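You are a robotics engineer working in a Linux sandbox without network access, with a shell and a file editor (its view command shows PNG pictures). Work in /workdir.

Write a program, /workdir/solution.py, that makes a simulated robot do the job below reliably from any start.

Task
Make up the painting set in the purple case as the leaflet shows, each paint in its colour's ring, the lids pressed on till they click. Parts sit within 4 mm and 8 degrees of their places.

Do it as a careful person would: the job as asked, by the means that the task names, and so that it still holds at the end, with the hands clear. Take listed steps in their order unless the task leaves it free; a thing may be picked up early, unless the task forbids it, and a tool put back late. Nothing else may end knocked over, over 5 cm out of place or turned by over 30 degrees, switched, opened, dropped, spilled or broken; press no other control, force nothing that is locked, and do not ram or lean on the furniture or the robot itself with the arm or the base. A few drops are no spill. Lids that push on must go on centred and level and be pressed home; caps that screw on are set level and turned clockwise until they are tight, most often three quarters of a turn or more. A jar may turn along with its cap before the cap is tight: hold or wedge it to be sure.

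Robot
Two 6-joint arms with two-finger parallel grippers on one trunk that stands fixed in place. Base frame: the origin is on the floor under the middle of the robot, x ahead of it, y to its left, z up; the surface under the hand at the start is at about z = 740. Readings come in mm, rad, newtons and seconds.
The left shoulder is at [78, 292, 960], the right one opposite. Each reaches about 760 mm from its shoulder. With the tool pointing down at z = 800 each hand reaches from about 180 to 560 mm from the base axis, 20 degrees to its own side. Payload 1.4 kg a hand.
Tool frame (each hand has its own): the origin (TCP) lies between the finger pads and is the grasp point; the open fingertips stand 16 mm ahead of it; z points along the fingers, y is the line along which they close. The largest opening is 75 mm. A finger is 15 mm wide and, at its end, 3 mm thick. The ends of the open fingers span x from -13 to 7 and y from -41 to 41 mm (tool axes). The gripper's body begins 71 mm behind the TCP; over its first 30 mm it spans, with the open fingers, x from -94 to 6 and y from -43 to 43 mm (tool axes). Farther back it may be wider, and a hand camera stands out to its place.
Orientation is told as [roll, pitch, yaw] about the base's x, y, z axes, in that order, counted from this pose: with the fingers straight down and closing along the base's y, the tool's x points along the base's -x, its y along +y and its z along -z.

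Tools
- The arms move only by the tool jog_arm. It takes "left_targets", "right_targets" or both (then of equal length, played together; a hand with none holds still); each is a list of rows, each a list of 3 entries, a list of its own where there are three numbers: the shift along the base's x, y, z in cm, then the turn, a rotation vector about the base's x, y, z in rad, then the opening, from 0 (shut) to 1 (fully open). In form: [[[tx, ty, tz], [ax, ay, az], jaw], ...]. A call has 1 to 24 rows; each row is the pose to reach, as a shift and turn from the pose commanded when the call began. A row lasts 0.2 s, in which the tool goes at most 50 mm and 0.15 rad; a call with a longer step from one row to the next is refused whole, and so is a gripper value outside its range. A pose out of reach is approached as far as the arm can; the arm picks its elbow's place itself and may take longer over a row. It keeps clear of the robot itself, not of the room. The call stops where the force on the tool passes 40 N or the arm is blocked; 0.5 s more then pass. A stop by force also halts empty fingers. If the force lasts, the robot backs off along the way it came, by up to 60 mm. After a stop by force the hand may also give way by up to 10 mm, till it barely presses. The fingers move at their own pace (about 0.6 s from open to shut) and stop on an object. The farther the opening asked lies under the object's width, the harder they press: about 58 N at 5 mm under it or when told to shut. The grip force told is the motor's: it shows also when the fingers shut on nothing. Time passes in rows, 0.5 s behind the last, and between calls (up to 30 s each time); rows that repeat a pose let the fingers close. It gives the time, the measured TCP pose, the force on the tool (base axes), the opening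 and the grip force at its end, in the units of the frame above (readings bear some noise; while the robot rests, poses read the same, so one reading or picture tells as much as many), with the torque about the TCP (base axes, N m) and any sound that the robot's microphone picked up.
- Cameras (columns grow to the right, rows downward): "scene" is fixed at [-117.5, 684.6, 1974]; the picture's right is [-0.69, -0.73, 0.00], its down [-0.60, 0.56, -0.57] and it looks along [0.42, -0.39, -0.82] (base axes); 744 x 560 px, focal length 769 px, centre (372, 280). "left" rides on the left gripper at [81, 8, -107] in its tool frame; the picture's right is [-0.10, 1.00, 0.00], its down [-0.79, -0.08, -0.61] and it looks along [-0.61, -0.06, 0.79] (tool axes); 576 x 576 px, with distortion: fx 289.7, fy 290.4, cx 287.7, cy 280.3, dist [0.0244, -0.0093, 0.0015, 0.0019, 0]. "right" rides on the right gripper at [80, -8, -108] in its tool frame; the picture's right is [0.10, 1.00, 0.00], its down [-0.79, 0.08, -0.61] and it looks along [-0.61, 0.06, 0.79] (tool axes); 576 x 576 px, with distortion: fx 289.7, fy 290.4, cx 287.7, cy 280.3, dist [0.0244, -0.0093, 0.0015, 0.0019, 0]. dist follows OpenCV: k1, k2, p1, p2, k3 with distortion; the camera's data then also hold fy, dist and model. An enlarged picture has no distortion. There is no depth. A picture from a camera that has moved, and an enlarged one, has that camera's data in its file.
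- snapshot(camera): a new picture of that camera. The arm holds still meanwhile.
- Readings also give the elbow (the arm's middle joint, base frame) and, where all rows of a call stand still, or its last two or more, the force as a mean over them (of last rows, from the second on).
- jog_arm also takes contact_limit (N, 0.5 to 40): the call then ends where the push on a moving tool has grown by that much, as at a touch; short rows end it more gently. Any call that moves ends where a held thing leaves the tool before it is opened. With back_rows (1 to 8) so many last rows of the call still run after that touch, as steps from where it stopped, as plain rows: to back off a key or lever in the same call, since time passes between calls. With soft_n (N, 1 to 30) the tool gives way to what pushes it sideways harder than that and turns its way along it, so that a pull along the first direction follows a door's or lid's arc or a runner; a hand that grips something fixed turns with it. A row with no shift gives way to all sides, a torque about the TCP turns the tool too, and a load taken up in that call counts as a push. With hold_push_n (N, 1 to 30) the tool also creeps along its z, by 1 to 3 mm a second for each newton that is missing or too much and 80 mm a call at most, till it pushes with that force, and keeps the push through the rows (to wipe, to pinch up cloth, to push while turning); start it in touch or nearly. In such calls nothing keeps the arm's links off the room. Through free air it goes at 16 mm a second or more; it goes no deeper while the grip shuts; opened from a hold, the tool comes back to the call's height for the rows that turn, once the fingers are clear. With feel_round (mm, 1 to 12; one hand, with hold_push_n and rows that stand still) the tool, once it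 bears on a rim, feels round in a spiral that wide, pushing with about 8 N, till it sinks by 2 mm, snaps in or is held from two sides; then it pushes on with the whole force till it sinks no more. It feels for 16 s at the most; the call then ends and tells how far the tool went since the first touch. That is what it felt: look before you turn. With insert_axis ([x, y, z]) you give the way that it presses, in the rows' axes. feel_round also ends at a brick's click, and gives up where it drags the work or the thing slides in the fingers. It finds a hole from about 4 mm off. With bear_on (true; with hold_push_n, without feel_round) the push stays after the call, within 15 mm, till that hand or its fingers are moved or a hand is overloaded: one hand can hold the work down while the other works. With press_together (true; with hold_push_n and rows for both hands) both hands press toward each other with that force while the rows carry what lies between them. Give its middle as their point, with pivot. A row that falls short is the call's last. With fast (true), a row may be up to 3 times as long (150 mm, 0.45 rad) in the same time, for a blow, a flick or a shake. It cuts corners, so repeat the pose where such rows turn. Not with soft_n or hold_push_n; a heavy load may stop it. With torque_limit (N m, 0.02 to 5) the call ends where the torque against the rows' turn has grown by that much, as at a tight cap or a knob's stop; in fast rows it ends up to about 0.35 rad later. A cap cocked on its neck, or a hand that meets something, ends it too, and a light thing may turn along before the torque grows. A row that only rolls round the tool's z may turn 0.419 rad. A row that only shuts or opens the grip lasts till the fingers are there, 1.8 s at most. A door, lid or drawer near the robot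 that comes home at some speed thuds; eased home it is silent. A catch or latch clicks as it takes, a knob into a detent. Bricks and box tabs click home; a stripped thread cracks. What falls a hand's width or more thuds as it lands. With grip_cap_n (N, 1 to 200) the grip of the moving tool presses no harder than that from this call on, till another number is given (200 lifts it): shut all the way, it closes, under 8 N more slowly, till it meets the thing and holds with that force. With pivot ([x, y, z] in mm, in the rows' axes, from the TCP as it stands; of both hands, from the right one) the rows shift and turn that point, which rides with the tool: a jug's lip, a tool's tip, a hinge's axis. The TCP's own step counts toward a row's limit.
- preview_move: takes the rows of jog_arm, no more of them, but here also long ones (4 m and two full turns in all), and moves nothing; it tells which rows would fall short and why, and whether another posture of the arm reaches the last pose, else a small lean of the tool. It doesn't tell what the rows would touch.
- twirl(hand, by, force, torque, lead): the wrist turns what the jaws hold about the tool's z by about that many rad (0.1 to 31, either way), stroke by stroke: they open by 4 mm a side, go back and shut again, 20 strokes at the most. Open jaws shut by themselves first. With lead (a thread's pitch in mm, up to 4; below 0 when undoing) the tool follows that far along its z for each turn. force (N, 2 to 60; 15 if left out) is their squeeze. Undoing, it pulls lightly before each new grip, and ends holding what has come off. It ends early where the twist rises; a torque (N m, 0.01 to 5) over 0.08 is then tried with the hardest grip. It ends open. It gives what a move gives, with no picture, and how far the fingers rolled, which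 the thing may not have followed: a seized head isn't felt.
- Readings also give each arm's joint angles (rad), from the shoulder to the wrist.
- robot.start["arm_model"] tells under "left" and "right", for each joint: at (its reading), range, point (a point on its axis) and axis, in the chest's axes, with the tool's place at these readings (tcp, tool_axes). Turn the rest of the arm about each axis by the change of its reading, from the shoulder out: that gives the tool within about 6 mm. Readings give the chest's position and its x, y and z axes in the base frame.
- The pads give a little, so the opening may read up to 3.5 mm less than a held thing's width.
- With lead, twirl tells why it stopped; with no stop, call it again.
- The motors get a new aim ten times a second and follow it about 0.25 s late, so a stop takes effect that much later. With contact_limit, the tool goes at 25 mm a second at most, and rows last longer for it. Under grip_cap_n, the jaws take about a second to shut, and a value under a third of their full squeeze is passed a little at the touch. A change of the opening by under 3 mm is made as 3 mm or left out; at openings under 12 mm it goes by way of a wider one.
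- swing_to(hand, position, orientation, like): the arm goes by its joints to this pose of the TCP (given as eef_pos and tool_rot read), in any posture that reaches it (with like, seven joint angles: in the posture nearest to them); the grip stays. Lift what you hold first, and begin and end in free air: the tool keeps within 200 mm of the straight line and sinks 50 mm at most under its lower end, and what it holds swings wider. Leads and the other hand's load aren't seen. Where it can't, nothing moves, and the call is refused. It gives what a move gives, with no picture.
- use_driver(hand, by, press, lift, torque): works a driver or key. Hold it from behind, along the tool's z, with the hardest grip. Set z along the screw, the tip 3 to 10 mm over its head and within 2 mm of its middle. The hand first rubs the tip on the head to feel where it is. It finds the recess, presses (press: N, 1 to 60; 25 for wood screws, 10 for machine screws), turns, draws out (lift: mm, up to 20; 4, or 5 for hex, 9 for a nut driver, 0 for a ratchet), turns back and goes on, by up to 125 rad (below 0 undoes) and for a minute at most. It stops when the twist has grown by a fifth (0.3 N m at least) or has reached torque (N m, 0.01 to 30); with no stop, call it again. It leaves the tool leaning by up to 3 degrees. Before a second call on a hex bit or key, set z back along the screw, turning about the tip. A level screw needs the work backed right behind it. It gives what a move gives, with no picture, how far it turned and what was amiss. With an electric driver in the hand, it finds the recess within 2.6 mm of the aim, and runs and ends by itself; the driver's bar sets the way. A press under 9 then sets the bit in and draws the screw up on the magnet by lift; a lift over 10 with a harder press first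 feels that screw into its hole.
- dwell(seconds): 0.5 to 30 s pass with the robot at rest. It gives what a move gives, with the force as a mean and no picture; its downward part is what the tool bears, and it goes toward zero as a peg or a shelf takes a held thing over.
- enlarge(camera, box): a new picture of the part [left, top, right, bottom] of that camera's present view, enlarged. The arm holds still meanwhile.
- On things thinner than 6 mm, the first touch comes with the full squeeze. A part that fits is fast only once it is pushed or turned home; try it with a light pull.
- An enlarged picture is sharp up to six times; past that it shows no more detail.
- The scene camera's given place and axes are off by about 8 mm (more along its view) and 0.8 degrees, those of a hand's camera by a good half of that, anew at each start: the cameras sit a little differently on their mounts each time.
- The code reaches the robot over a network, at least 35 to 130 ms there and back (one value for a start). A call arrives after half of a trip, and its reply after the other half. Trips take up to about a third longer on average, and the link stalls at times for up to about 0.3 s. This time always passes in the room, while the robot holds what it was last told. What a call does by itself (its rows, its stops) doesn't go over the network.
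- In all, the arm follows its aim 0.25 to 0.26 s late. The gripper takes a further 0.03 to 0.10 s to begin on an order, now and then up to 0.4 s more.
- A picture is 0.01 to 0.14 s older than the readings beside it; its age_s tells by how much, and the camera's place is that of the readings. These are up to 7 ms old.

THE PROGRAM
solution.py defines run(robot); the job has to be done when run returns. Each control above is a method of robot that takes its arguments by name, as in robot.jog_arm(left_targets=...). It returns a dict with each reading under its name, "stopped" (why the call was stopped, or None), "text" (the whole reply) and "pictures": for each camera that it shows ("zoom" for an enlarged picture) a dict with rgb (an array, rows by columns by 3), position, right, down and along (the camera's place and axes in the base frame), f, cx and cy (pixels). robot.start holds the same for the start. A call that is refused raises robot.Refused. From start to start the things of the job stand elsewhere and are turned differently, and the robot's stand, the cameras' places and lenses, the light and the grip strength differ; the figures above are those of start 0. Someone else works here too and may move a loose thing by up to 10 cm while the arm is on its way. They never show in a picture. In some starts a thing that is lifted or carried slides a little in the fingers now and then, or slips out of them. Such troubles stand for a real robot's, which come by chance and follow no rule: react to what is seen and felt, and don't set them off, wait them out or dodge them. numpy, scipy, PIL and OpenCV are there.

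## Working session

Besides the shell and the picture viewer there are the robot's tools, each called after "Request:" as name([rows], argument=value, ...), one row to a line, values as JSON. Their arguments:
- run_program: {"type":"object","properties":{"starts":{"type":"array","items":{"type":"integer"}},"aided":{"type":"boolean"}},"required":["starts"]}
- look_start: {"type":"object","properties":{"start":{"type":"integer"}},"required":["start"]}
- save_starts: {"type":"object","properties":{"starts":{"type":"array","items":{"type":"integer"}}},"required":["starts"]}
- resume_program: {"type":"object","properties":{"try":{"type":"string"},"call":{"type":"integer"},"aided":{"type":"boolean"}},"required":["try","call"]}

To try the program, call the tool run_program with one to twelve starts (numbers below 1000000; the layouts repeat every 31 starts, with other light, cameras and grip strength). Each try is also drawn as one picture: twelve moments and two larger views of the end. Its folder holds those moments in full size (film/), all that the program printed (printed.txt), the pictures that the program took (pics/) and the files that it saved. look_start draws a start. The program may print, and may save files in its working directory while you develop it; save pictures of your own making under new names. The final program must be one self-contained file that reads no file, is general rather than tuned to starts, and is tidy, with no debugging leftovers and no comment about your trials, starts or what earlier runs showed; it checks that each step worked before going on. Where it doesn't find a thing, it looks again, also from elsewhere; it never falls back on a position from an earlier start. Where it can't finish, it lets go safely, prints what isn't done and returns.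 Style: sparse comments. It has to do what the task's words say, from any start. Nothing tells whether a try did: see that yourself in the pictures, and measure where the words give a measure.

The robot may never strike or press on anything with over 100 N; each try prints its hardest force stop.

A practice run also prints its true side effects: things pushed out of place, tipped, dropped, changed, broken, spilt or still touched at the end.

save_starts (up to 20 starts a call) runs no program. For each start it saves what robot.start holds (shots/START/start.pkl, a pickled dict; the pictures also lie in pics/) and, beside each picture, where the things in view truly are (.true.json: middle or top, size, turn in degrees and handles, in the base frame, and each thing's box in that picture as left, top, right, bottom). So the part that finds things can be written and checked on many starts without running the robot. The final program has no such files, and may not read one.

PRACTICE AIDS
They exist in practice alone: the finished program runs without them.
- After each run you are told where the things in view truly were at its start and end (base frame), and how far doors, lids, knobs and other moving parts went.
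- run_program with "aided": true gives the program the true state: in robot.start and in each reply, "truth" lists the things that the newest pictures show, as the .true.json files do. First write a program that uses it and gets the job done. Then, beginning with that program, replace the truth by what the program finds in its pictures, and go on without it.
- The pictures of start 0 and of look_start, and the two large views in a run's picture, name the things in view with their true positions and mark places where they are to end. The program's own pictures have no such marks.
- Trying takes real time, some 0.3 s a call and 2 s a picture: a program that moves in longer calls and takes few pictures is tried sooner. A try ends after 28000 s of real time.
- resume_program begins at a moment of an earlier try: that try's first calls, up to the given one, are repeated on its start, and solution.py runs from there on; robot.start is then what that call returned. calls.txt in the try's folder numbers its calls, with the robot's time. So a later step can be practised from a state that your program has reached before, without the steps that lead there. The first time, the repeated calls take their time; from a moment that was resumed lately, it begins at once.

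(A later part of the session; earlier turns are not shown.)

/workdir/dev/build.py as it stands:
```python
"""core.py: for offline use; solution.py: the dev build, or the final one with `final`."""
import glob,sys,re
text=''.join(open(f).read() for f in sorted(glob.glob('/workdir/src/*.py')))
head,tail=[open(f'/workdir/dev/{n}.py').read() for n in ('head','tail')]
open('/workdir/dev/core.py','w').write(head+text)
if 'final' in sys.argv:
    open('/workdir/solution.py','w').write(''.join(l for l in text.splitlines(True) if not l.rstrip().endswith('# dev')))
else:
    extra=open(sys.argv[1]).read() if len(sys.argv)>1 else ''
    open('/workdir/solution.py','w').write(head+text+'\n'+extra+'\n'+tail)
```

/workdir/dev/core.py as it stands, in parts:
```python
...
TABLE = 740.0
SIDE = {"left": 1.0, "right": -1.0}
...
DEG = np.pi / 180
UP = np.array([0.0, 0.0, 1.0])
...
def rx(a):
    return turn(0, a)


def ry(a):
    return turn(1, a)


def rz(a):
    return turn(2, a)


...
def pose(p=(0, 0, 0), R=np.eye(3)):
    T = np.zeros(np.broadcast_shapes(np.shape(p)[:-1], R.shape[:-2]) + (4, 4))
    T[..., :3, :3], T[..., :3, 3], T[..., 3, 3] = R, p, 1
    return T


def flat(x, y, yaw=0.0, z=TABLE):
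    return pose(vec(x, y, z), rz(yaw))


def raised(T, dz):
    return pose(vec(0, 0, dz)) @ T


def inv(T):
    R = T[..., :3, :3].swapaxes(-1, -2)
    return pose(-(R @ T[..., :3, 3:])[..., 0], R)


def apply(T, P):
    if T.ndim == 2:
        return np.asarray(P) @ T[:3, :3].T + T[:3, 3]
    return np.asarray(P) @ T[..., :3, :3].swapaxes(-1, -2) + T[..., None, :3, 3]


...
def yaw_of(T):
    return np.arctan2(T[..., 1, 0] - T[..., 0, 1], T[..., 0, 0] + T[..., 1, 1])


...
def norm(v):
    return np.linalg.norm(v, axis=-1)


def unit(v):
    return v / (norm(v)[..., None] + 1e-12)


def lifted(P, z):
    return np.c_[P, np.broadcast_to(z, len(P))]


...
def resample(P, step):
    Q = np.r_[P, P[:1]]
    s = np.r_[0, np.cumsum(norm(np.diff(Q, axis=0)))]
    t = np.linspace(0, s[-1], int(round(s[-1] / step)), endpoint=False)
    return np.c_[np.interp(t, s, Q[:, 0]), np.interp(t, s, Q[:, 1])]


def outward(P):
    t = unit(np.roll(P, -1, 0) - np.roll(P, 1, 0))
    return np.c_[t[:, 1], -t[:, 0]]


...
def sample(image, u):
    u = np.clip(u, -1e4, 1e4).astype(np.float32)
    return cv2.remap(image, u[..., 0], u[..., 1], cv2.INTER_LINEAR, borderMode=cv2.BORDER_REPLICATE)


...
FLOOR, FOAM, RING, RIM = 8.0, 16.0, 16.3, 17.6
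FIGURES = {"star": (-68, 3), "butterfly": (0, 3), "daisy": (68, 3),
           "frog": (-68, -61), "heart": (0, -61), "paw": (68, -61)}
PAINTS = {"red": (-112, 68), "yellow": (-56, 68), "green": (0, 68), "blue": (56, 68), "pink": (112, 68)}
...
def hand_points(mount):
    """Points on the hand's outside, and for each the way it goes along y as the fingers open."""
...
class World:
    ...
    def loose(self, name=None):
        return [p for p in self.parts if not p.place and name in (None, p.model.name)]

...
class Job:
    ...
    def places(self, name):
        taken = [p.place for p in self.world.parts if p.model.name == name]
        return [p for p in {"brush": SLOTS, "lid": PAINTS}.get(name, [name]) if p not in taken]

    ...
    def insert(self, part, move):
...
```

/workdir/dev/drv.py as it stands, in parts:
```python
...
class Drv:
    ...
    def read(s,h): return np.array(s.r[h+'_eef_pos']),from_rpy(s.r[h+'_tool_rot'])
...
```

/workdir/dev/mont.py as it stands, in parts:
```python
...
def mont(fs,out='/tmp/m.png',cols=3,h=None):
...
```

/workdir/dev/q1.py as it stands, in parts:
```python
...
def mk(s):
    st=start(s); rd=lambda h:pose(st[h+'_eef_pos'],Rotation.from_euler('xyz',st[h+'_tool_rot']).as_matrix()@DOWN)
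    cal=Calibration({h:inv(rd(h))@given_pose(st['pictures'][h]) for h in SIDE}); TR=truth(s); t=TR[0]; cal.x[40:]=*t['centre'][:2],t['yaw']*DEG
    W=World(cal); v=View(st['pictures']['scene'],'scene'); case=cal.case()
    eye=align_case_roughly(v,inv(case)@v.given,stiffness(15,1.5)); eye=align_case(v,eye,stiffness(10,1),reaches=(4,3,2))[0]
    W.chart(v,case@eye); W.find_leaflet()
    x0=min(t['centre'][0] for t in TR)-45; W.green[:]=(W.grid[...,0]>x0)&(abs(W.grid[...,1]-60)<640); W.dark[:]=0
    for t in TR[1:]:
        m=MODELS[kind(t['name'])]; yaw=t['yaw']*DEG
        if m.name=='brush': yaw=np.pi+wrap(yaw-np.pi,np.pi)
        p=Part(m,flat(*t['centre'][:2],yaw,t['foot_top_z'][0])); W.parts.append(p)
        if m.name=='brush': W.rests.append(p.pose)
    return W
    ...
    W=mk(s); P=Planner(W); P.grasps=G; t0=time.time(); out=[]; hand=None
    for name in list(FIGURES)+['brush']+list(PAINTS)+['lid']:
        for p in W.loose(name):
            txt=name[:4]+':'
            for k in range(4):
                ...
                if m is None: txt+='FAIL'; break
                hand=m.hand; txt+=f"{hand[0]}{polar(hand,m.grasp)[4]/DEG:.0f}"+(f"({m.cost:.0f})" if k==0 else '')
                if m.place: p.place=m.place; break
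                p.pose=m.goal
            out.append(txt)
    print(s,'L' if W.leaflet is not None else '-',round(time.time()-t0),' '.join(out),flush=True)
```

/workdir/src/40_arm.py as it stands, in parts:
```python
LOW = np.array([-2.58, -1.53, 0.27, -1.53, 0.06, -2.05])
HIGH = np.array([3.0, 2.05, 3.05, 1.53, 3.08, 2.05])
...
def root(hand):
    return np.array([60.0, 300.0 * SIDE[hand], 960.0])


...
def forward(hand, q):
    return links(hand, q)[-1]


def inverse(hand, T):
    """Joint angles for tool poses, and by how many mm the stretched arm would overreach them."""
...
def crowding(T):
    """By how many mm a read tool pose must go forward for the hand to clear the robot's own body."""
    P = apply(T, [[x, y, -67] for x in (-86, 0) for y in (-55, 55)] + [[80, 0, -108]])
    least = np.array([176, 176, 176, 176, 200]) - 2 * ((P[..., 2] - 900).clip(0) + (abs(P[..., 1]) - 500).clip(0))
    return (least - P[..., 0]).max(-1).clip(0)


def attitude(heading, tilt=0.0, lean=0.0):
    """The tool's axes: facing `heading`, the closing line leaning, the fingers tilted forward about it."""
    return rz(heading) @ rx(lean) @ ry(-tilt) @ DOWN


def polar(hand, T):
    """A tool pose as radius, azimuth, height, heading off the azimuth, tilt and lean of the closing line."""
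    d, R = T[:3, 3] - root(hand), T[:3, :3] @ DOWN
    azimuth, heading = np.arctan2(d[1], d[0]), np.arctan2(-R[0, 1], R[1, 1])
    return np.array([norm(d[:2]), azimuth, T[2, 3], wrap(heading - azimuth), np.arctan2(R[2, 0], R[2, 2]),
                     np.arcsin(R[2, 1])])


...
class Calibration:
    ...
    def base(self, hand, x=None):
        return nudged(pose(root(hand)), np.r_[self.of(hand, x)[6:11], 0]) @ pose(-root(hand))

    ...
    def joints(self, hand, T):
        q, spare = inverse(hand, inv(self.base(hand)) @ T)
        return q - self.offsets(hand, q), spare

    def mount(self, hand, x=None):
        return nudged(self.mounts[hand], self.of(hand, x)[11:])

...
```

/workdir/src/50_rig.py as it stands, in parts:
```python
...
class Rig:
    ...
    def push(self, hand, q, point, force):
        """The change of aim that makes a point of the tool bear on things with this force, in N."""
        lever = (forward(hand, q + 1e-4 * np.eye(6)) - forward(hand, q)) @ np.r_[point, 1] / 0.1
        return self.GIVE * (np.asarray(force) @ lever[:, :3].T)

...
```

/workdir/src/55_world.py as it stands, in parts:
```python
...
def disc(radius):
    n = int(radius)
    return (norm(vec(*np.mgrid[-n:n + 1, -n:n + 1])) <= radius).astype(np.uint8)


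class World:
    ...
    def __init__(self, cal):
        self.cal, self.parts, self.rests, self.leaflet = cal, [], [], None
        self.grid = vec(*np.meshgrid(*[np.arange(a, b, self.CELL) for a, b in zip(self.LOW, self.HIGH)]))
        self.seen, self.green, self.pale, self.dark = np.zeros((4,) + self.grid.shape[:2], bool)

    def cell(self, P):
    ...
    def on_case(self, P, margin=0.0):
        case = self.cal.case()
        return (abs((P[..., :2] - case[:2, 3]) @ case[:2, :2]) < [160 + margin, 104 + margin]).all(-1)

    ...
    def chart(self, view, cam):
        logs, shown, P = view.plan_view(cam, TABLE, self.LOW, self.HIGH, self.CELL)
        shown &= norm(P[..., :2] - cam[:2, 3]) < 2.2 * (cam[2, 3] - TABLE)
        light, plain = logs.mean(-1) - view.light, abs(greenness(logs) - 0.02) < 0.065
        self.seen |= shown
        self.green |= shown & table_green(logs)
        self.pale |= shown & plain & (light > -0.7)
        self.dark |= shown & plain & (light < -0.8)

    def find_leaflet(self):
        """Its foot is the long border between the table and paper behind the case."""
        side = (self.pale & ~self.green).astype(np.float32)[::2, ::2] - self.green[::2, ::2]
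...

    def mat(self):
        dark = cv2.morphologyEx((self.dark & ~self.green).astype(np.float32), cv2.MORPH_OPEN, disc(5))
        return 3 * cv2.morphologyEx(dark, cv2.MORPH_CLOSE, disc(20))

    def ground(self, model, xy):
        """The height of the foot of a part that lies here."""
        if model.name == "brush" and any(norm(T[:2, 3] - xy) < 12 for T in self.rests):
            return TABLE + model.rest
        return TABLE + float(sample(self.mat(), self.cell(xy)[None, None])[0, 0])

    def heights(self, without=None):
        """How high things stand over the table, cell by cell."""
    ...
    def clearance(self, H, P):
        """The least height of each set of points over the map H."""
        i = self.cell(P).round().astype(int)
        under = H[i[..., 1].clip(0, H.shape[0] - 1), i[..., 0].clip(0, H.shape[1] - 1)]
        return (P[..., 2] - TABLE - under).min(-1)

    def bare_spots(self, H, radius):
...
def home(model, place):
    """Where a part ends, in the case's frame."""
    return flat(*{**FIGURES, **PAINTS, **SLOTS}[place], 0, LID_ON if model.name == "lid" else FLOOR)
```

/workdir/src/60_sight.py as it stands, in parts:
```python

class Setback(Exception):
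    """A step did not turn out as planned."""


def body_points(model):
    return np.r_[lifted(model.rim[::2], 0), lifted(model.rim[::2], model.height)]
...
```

```bash
cd /workdir && python3 - <<'E'
p='/workdir/src/40_arm.py'; s=open(p).read()
s=s.replace('''    least = np.array([176, 176, 176, 176, 200]) - 2 * ((P[..., 2] - 900).clip(0) + (abs(P[..., 1]) - 500).clip(0))
    return (least - P[..., 0]).max(-1).clip(0)
''','''    beyond = (P[..., 2] - [900, 900, 900, 900, 880]).clip(0) + (abs(P[..., 1]) - 500).clip(0)
    return ([176, 176, 176, 176, 200] - 3 * beyond - P[..., 0]).max(-1).clip(0)
''')
open(p,'w').write(s)

p='/workdir/src/55_world.py'; s=open(p).read()
s=s.replace('''        self.seen, self.green, self.pale, self.dark = np.zeros((4,) + self.grid.shape[:2], bool)
''','''        self.green, self.pale, self.dark = np.zeros((3,) + self.grid.shape[:2], bool)
        self.mat = np.zeros(self.grid.shape[:2], np.float32)
''')
s=s.replace('''        self.seen |= shown
''','')
s=s.replace('''        self.dark |= shown & plain & (light < -0.8)
''','''        self.dark |= shown & plain & (light < -0.8)
        dark = cv2.morphologyEx((self.dark & ~self.green).astype(np.float32), cv2.MORPH_OPEN, disc(5))
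        self.mat = 3 * cv2.morphologyEx(dark, cv2.MORPH_CLOSE, disc(20))
''')
s=s.replace('''    def mat(self):
        dark = cv2.morphologyEx((self.dark & ~self.green).astype(np.float32), cv2.MORPH_OPEN, disc(5))
        return 3 * cv2.morphologyEx(dark, cv2.MORPH_CLOSE, disc(20))

''','')
s=s.replace("self.mat()","self.mat")
s=s.replace('''        return TABLE + float(sample(''','''        if self.on_case(xy):
            return TABLE + FOAM
        return TABLE + float(sample(''')
open(p,'w').write(s)
E
cat > src/57_plan.py <<'E'


HEADINGS = np.arange(36) * 10 * DEG
TILTS = np.array([0, 10, 19, 27, 34, 40, 45, 49, 52, 55, 58, 60]) * DEG
PAD = resample(np.array([[5.7, 16.3], [-6.5, 16.3], [-46, -27.5], [5.7, -27.5]]), 0.5)
STOPOVER = 9.0
RELEASE = 8.0


def pad_span(tilt, height):
    """From the TCP: the pad's lowest level, and how far back and ahead it reaches within `height` above that."""
    Q = np.insert(PAD, 1, 0, axis=1) @ attitude(0, tilt).T
    low = Q[:, 2].min()
    x = Q[Q[:, 2] <= low + height, 0]
    return low, x.min(), x.max()


def pinch(P, N, back, ahead):
    """For pads from x = back to ahead closing along y: the middle, the width and how askew the contacts push."""
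    inside = (P[:, 0] > back) & (P[:, 0] < ahead)
    if inside.sum() < 8:
        return 0.0, 0.0, np.pi
    P, N = P[inside], N[inside]
    touch = [s * P[:, 1] > (s * P[:, 1]).max() - 0.35 for s in (1, -1)]
    width, (a, b) = np.ptp(P[:, 1]), [P[t, 0] for t in touch]
    skew = np.arctan2(max(a.min() - b.max(), b.min() - a.max(), 0), width)
    slope = max(np.arcsin(max(N[t, 0].min(), -N[t, 0].max(), 0)) for t in touch)
    return (P[:, 1].max() + P[:, 1].min()) / 2, width, max(skew, 0.7 * slope)


class Grasps:
    """The ways to hold a part, as arrays; `pose` is the tool in the part's frame.

    Those not marked `firm` hold a pot high and by its near side, only to bring it within reach."""

    def __init__(self, model):
        rows = list(self.of_brush() if model.name == "brush" else self.of_upright(model))
        self.pose, self.heading, self.tilt, self.width, self.opening, self.cost, self.firm = map(np.array, zip(*rows))
        if model.name == "brush":
            self.twins = pose((0, 0, 5)) @ pose(R=ry(np.arange(-6, 7) * 12 * DEG)) @ pose((0, 0, -5))
        else:
            n = model.symmetry or len(HEADINGS)
            self.twins = flat(0, 0, np.arange(n) * 2 * np.pi / n, 0)

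    @staticmethod
    def of_brush():
        for i in (9, 27):
            for j, tilt in enumerate(TILTS[:8]):
                low, back, ahead = pad_span(tilt, 4)
                for lean in np.arange(-4, 5) * 12 * DEG:
                    G = pose((0, 0, 5), rz(HEADINGS[i]) @ rx(lean)) @ pose((-(back + ahead) / 2, 0, -3.5 - low),
                                                                          attitude(0, tilt))
                    yield G, i, j, 10.0, 24.0, (lean / 0.5) ** 2, True

    @staticmethod
    def of_upright(model):
        rim, pot = resample(model.rim, 0.5), model.name in PAINTS
        foot = 3.0 if model.name == "lid" else 12.0 if pot else 7.0
        kinds = [(True, foot, (0, 3, -3, 6, -6) if model.symmetry else (0,))]
        kinds += [(False, 21.0, (shift,)) for shift in (0, -4, -7, -10, -12) if pot]
        for (j, tilt), (firm, foot, shifts) in itertools.product(enumerate(TILTS), kinds):
            if not firm and tilt < 50 * DEG:
                continue
            low, back, ahead = pad_span(tilt, min(model.height - 1.5 - foot, 9))
            _, far_back, far_ahead = pad_span(tilt, model.height + 2 - foot)
            middle, half = (back + ahead) / 2, (ahead - back) / 2
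            for i, heading in enumerate(HEADINGS):
                P, N = rim @ rz(heading)[:2, :2], outward(rim) @ rz(heading)[:2, :2]
                options = []
                for shift in shifts:
                    pinches = [pinch(P, N, shift + e - half, shift + e + half) for e in (0, -1.5, 1.5)]
                    askew = np.mean([p[2] for p in pinches])
                    options.append(((askew / (13 * DEG)) ** 2 + (shift / 6) ** 2, shift, *pinches[0][:2]))
                cost, shift, y, width = min(options)
                x = shift - middle
                swept = P[(P[:, 0] > x + far_back - 3) & (P[:, 0] < x + far_ahead + 3), 1]
                if cost < 4 or not firm:
                    yield (pose(R=rz(heading)) @ pose((x, y, foot - low), attitude(0, tilt)), i, j, width,
                           min(2 * abs(swept - y).max() + 14, 75), cost if firm else 4 + 2 * cost, firm)


class Move:
    """One pick and place: `grasp` is the tool in the part's frame; `goal` is a pose in the case or on the table."""

    def __init__(self, hand, grasps, i, goal, place, cost):
        self.hand, self.index, self.goal, self.place, self.cost = hand, i, goal, place, cost
        self.grasp, self.width, self.opening = grasps.pose[i], grasps.width[i], grasps.opening[i]
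        self.firm, self.pull = grasps.firm[i], None


class Drag:
    """Shut fingertips on a flat part's top, at `grasp` in its frame, draw it along by `pull`."""

    def __init__(self, hand, grasp, pull, cost):
        self.hand, self.grasp, self.pull, self.cost = hand, grasp, pull, cost
        self.index, self.opening, self.place = None, 0.0, None


class Planner:
    def __init__(self, world):
        self.world, self.cal = world, world.cal
        self.grasps = {}

    def points(self, hand, T, opening):
        P, side = hand_points(self.cal.mount(hand))
        return apply(T, P) + (np.asarray(opening)[..., None] * side / 2)[..., None] * T[..., None, :3, 1]

    def maps(self, part):
        H = self.world.heights(part)
        return H, cv2.dilate(H, disc(1.5)), cv2.dilate(H, disc(4))

    def strain(self, hand, T, opening, maps):
        """The cost of standing at tool poses: infinite out of reach or in collision."""
        shape, T = T.shape[:-2], T.reshape(-1, 4, 4)
        opening, cost = np.broadcast_to(opening, shape).ravel(), np.full(len(T), np.inf)
        q, spare = inverse(hand, inv(self.cal.base(hand)) @ T)
        i = np.flatnonzero((spare > 0.5) & (q > LOW - 0.15).all(1) & (q < HIGH + 0.15).all(1))
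        both = np.array([self.cal.joints(hand, raised(T[i], dz))[0] for dz in (0, 50)])
        room = np.delete(np.minimum(both - LOW, HIGH - both), 2, axis=2).min((0, 2), initial=9)
        ok = (room > 0.03) & (both[0, :, 2] > LOW[2]) & (both[0, :, 2] < 2.6) & (crowding(forward(hand, both[0])) == 0)
        i, room = i[ok], room[ok]
        for k in range(0, len(i), 2000):
            some = i[k:k + 2000]
            P = self.points(hand, T[some], opening[some])
            tight, wide = [self.world.clearance(H, P) for H in maps[1:]]
            cost[some] = np.where(tight < 0, np.inf, 2.0 * (wide < 0) + (2 - tight).clip(0))
        tilt = np.arccos((-T[i, 2, 2]).clip(-1, 1))
        cost[i] += (tilt / 0.75) ** 4 + 4 * (1 - room / 0.25).clip(0) ** 2 + 3 * (1 - spare[i] / 20).clip(0) ** 2
        return cost.reshape(shape)

    def plan(self, part, places, busy=None, before=None):
        """The first move of the cheapest way into one of the places, by way of the table where need be."""
        model, case, maps = part.model, self.cal.case(), self.maps(part)
        if model.name not in self.grasps:
            self.grasps[model.name] = Grasps(model)
        g = self.grasps[model.name]
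        goals = np.concatenate([home(model, place) @ g.twins for place in places])
        take, leave, target = {}, {}, {}
        for hand in SIDE:
            take[hand] = self.strain(hand, part.pose @ g.pose, g.opening, maps) + g.cost + 1.0 * (hand != busy)
            if before and before.hand == hand and before.index is not None:
                take[hand][before.index] -= 2
            kinds = np.flatnonzero(g.firm & ((g.heading == 0) | bool(model.symmetry)))
            T = raised(case @ goals, short_of_home(model))[:, None] @ g.pose[kinds]
            cost = 2 * self.strain(hand, T, g.width[kinds] + RELEASE, maps)
            leave[hand], target[hand] = np.full(len(g.pose), np.inf), np.zeros((len(g.pose), 2), int)
            if model.symmetry:
                leave[hand][kinds], target[hand][kinds, 0] = cost.min(0), cost.argmin(0)
            else:
                for n, k in enumerate(kinds):
                    alike = g.firm & (g.tilt == g.tilt[k])
                    leave[hand][alike], target[hand][alike, 0] = cost[:, n].min(), cost[:, n].argmin()
                    target[hand][alike, 1] = g.heading[alike]
        moves = []
        for hand in SIDE:
            i = (take[hand] + leave[hand]).argmin()
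            k, back = target[hand][i]
            moves.append(Move(hand, g, i, goals[k] @ flat(0, 0, -HEADINGS[back], 0), places[k // len(g.twins)],
                              take[hand][i] + leave[hand][i]))
        if min(m.cost for m in moves) > STOPOVER:
            moves += self.by_table(model, g, maps, take, leave)
        best = min(moves, key=lambda m: m.cost)
        if not np.isfinite(best.cost) and model.name not in PAINTS:
            best = min((self.drag(hand, part, maps) for hand in SIDE), key=lambda m: m.cost)
        return best if np.isfinite(best.cost) else None

    def by_table(self, model, g, maps, take, leave):
        spots = self.world.bare_spots(maps[0], model.radius + 12)
        if not len(spots):
            return []
        turned = (np.arange(len(HEADINGS))[:, None] + g.heading) % len(HEADINGS)
        costs = {}
        for hand in SIDE:
            table = np.full((len(spots), len(HEADINGS), len(TILTS), 2), np.inf, np.float32)
            for j, firm in set(zip(g.tilt, g.firm)):
                alike = np.flatnonzero((g.tilt == j) & (g.firm == firm))
                i = alike[g.cost[alike].argmin()]
                T = flat(spots[:, :1], spots[:, 1:], HEADINGS - HEADINGS[g.heading[i]]) @ g.pose[i]
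                table[:, :, j, int(firm)] = self.strain(hand, T, g.opening[alike].max(), maps)
            costs[hand] = table[:, turned, g.tilt, g.firm.astype(int)]
        to_go = dict(leave)
        for _ in range(3):
            onward = np.min([(costs[h] + to_go[h] + g.cost).min(2) for h in SIDE], 0) + STOPOVER
            via = {h: (costs[h] + onward[..., None]).reshape(-1, len(g.pose)) for h in SIDE}
            to_go = {h: np.minimum(leave[h], via[h].min(0)) for h in SIDE}
        moves = []
        for hand in SIDE:
            total = take[hand] + via[hand].min(0)
            i = total.argmin()
            spot, k = divmod(via[hand][:, i].argmin(), len(HEADINGS))
            moves.append(Move(hand, g, i, flat(*spots[spot], HEADINGS[k]), None, total[i]))
        return moves

    def drag(self, hand, part, maps):
        """The best way to draw a flat part over the table, toward this arm where that can be."""
        inward = unit((root(hand) - part.pose[:3, 3]) * [1, 1, 0])
        azimuth = np.arctan2(-inward[1], -inward[0])
        slants = np.array([0, 30, 45, 52, 57, 60, 63]) * DEG
        R = np.concatenate([attitude(azimuth, slants)] + [attitude(azimuth + s * np.pi / 2, 0, -s * slants) for s in (1, -1)])
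        tips = R @ np.array([[x, y, 16.3] for x in (5.7, -6.5) for y in (-2.7, 2.7)]).T
        touch = np.c_[R[:, :2, 2] * 16.3, tips[:, 2].min(1)]
        T = pose(apply(part.pose, UP * part.model.height) + 3 * inward - touch, R)
        best = Drag(hand, None, None, np.inf)
        for angle, length in itertools.product(np.arange(-5, 7) * 30 * DEG, (30, 45, 65)):
            pull = length * rz(angle) @ inward
            path = pose(np.linspace(0, 1, 5)[:, None] * pull)
            if self.world.clearance(maps[0], apply(path @ raised(part.pose, 3.5), lifted(part.model.rim * 1.2, 0))).min() < 0:
                continue
            cost = self.strain(hand, path[:, None] @ T, 0.0, maps).max(0) - pull @ inward / 15
            if cost.min() < best.cost:
                best = Drag(hand, inv(part.pose) @ T[cost.argmin()], pull, cost.min())
        return best


def short_of_home(model):
    """How far above its end a part is let go, so that the fingers stay off the case."""
    return 3.0 if model.name in FIGURES else 2.0 if model.name == "brush" else 0.0
E
python3 - <<'E'
p='/workdir/src/60_sight.py'; s=open(p).read()
s=s.replace('''class Setback(Exception):
    """A step did not turn out as planned."""


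''','')
open(p,'w').write(s)
p='/workdir/dev/q1.py'; s=open(p).read()
s=s.replace("W.dark[:]=0","W.dark[:]=0; W.mat[:]=0; cal.x[[6,23]]=float(__import__('os').environ.get('BX',0))")
s=s.replace("                p.pose=m.goal\n","                p.pose=m.goal if m.pull is None else pose(m.pull)@p.pose; txt+='D' if m.pull is not None else 'n' if not m.firm else 't'\n")
s=s.replace('''txt+=f"{hand[0]}{polar(hand,m.grasp)[4]/DEG:.0f}"''','''txt+=f"{hand[0]}{np.arccos(-m.grasp[2,2])/DEG:.0f}"''')
s=s.replace("            out.append(txt)","            if len(txt)>13 or 'FAIL' in txt: out.append(txt)")
open(p,'w').write(s)
E
python3 dev/build.py; (BX=-8 OMP_NUM_THREADS=1 python3 dev/q1.py $(seq 0 2 30) > /tmp/qa.txt 2>&1 &  BX=-8 OMP_NUM_THREADS=1 python3 dev/q1.py $(seq 1 2 30) > /tmp/qb.txt 2>&1; wait); cat /tmp/qa.txt /tmp/qb.txt
```

```text
0 L 6 blue:FAIL
2 L 0 
4 L 0 
6 L 1 
8 L 2 brus:l0(18)tr45
10 L 2 brus:l0(-4)Dl0Dl0Dr45D
12 L 1 
14 L 1 
16 L 2 butt:r45(13)tr19
18 L 1 
20 L 1 butt:l34(10)tl0
22 L 1 
24 L 1 butt:FAIL
26 L 1 
28 L 2 gree:l55(22)nl0
30 L 2 butt:l27(9)tl19
1 L 6 pink:r0(9)tl27
3 L 1 
5 L 2 butt:r57(-1)Dr45 red:FAIL
7 L 3 hear:l34(10)tl27 brus:l0(10)tr19 red:r60(27)nl34
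9 L 2 red:r0(10)tl19
11 L 1 
13 L 2 red:r60(29)nl0
15 L 0 
17 L 2 pink:r60(24)nl34
19 L 1 brus:l0(10)tr0
21 L 1 
23 L 2 blue:r55(22)nr27
25 L 1 hear:l34(10)tl0
27 L 0 
29 L 1 
```

```bash
cd /workdir && cat > dev/z3.py <<'E'
import sys,os; sys.path.insert(0,'dev'); os.environ['BX']='-8'
from q1 import *
ims=[]
for s,name in ((0,'blue'),(24,'butterfly'),(10,'brush'),(5,'red')):
    W=mk(s); P=Planner(W)
    for p in W.loose(name):
        g=Grasps(p.model); maps=P.maps(p); print(s,name,p.pose[:3,3],yaw_of(p.pose)/DEG,'leaflet',W.leaflet[:2,3],yaw_of(W.leaflet)/DEG,'case',W.cal.x[40:])
        for h in SIDE:
            c=P.strain(h,p.pose@g.pose,g.opening,maps); z=[np.zeros_like(m)-50 for m in maps]; c0=P.strain(h,p.pose@g.pose,g.opening,z)
            print('  ',h,norm(p.xy-root(h)[:2]),np.isfinite(c).sum(),np.isfinite(c0).sum(),c.min())
    H=W.heights(); im=cv2.applyColorMap((H*6).clip(0,255).astype(np.uint8),cv2.COLORMAP_JET)[::-1,:450]; ims.append(np.ascontiguousarray(im[50:800]))
mont(ims,cols=4)
E
python3 dev/z3.py
```

```text
0 blue [711.  18. 740.] 70.0 leaflet [792.  32.] 0.0 case [519.    75.    -1.57]
   left 709.454015423128 12 66 3.4414949856314023
   right 724.5170805439993 0 13 inf
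24 butterfly [194. 282. 740.] -162.0 leaflet [628. 140.] 4.0 case [418.   157.    -3.07]
   left 135.20355024924456 0 0 inf
   right 597.2269250460834 0 2 inf
10 brush [374. 436. 752.] 170.0 leaflet [764. 120.] 2.0 case [557.   108.    -3.04]
   left 342.18708333307967 46 50 0.0
   right 800.1824791883412 0 0 inf
10 brush [417. 428. 752.] 170.0 leaflet [764. 120.] 2.0 case [557.   108.    -3.04]
   left 379.25321356581804 51 53 0.0
   right 810.8224219889335 0 0 inf
5 red [ 796. -340.  740.] 179.0 leaflet [784.  44.] -2.0 case [519.    25.    -1.57]
   left 975.344041864203 0 0 inf
   right 737.0861550727974 0 0 inf
```

View /tmp/m.png

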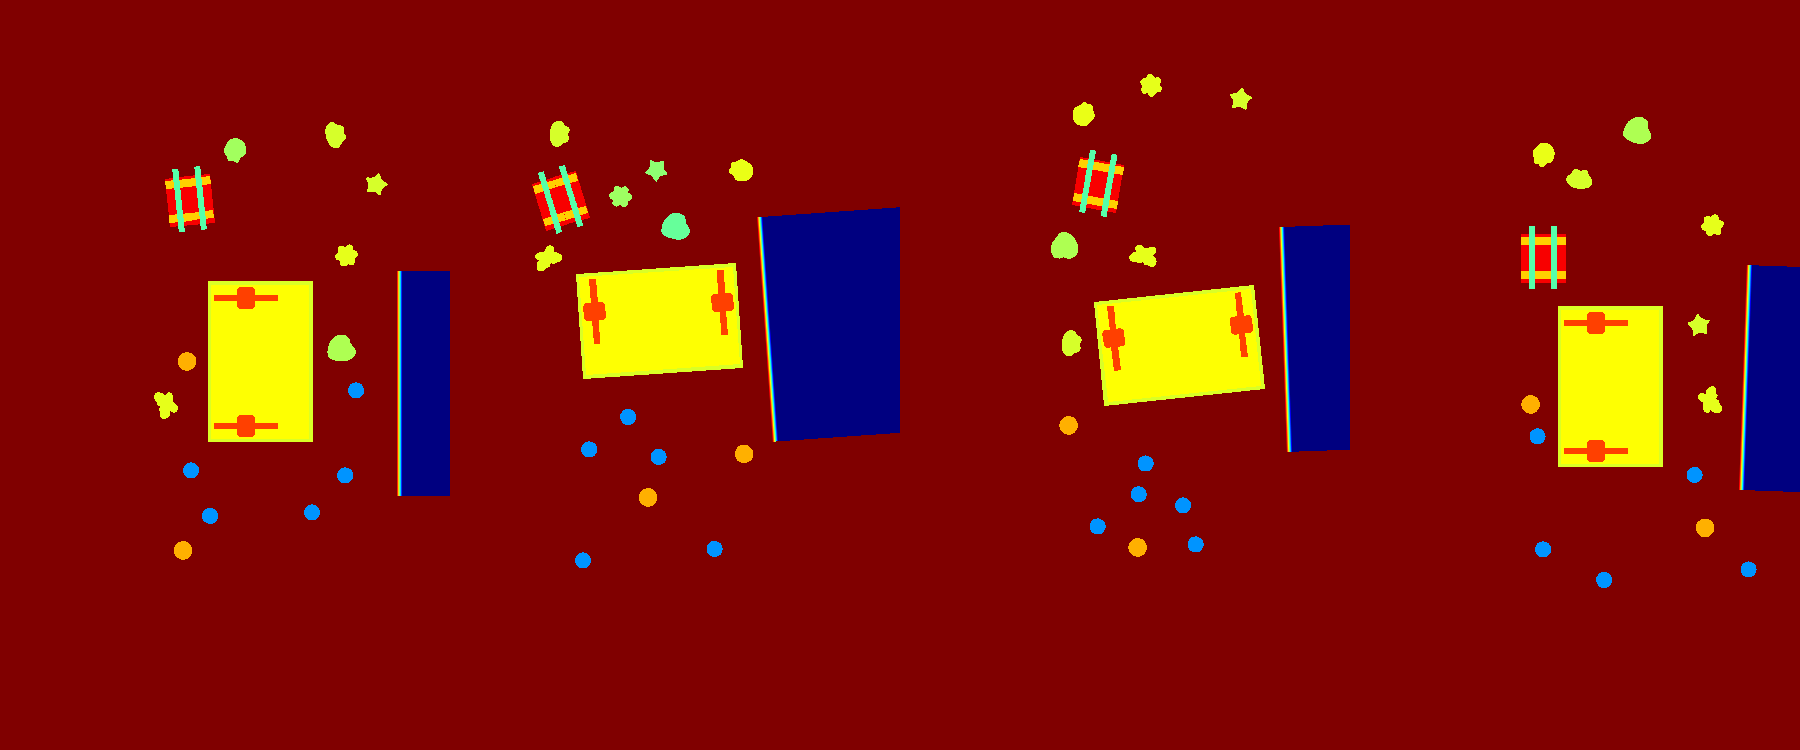

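```bash
cd /workdir && python3 - <<'E'
p='/workdir/src/57_plan.py'; s=open(p).read()
s=s.replace("TILTS = np.array([0, 10, 19, 27, 34, 40, 45, 49, 52, 55, 58, 60]) * DEG","TILTS = np.array([0, 10, 19, 27, 34, 40, 45, 49, 52, 55, 58, 60, -14, -26, -36]) * DEG")
s=s.replace('''            middle, half = (back + ahead) / 2, (ahead - back) / 2
''','''            half = min((ahead - back) / 2, 11)
            middle = back + half
''')
s=s.replace('''min(2 * abs(swept - y).max() + 14, 75), cost if firm else 4 + 2 * cost, firm)''','''min(2 * abs(swept - y).max() + 14, 75), (cost if firm else 4 + 2 * cost) + 2 * (tilt < 0), firm)''')
s=s.replace('''g.width[kinds] + RELEASE, maps)''','''g.width[kinds] + (2 if model.name == "brush" else RELEASE), maps)''')
s=s.replace('''return 3.0 if model.name in FIGURES else 2.0 if model.name == "brush" else 0.0''','''return 3.0 if model.name in FIGURES or model.name == "brush" else 0.0''')
s=s.replace('''and model.name not in PAINTS:
            best = min((self.drag(hand, part, maps)''','''and model.name not in (*PAINTS, "brush"):
            best = min((self.drag(hand, part, g, maps)''')
s=s.replace('''    def drag(self, hand, part, maps):
        """The best way to draw a flat part over the table, toward this arm where that can be."""''','''    def drag(self, hand, part, g, maps):
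        """The best way to draw a flat part over the table to where it can be taken."""''')
s=s.replace("(30, 45, 65)):","(30, 50, 75, 110)):")
s=s.replace('''            cost = self.strain(hand, path[:, None] @ T, 0.0, maps).max(0) - pull @ inward / 15
''','''            onward = min((self.strain(h, path[-1] @ part.pose @ g.pose, g.opening, maps) + g.cost).min() for h in SIDE)
            cost = self.strain(hand, path[:, None] @ T, 0.0, maps).max(0) + min(onward, 30 - pull @ inward / 10) + length / 40
''')
s=s.replace("np.linspace(0, 1, 5)[:, None] * pull","np.linspace(0, 1, 8)[:, None] * pull")
open(p,'w').write(s)
p='/workdir/dev/q1.py'; s=open(p).read()
s=s.replace("    for name in list(FIGURES)+['brush']+list(PAINTS)+['lid']:\n        for p in W.loose(name):\n            txt=name[:4]+':'","    far=lambda p:-min(norm(p.xy-root(h)[:2]) for h in SIDE)\n    for names in (list(FIGURES),['brush'],list(PAINTS),['lid']):\n        for p in sorted([p for n in names for p in W.loose(n)],key=far):\n            name=p.model.name; txt=name[:4]+':'")
open(p,'w').write(s)
E
python3 dev/build.py; (BX=-12 OMP_NUM_THREADS=1 python3 dev/q1.py $(seq 0 2 30) > /tmp/qa.txt 2>&1 &  BX=-12 OMP_NUM_THREADS=1 python3 dev/q1.py $(seq 1 2 30) > /tmp/qb.txt 2>&1; wait); cat /tmp/qa.txt /tmp/qb.txt;  BX=20 OMP_NUM_THREADS=1 python3 dev/q1.py $(seq 0 30) | awk 'NF>3'
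```

```text
0 L 8 star:l52(5)Dl40 blue:l55(25)nl34
2 L 1 
4 L 1 
6 L 1 
8 L 2 
10 L 1 
12 L 1 
14 L 1 
16 L 2 paw:l52(5)Dl40 butt:r45(13)tr19
18 L 1 
20 L 1 butt:l34(11)tl0
22 L 1 
24 L 1 butt:l26(11)tl0
26 L 1 
28 L 1 
30 L 2 
1 L 7 pink:r0(10)tl27
3 L 1 
5 L 3 butt:r57(6)Dl45 red:FAIL
7 L 3 hear:l34(11)tl27 red:r60(31)nl34
9 L 2 
11 L 1 
13 L 2 red:r60(31)nl0
15 L 1 
17 L 3 star:l52(5)Dl45 pink:r60(25)nl34
19 L 1 butt:l19(9)tr10
21 L 1 
23 L 2 blue:r55(22)nr27
25 L 1 hear:l34(11)tl0
27 L 1 
29 L 1 
5 L 2 butt:r45(4)Dl45 red:r58(22)nl19
7 L 2 hear:l27(10)tl19
13 L 2 red:r58(21)tl0
16 L 1 butt:r40(12)tr10
24 L 2 butt:l26(11)tl0
```

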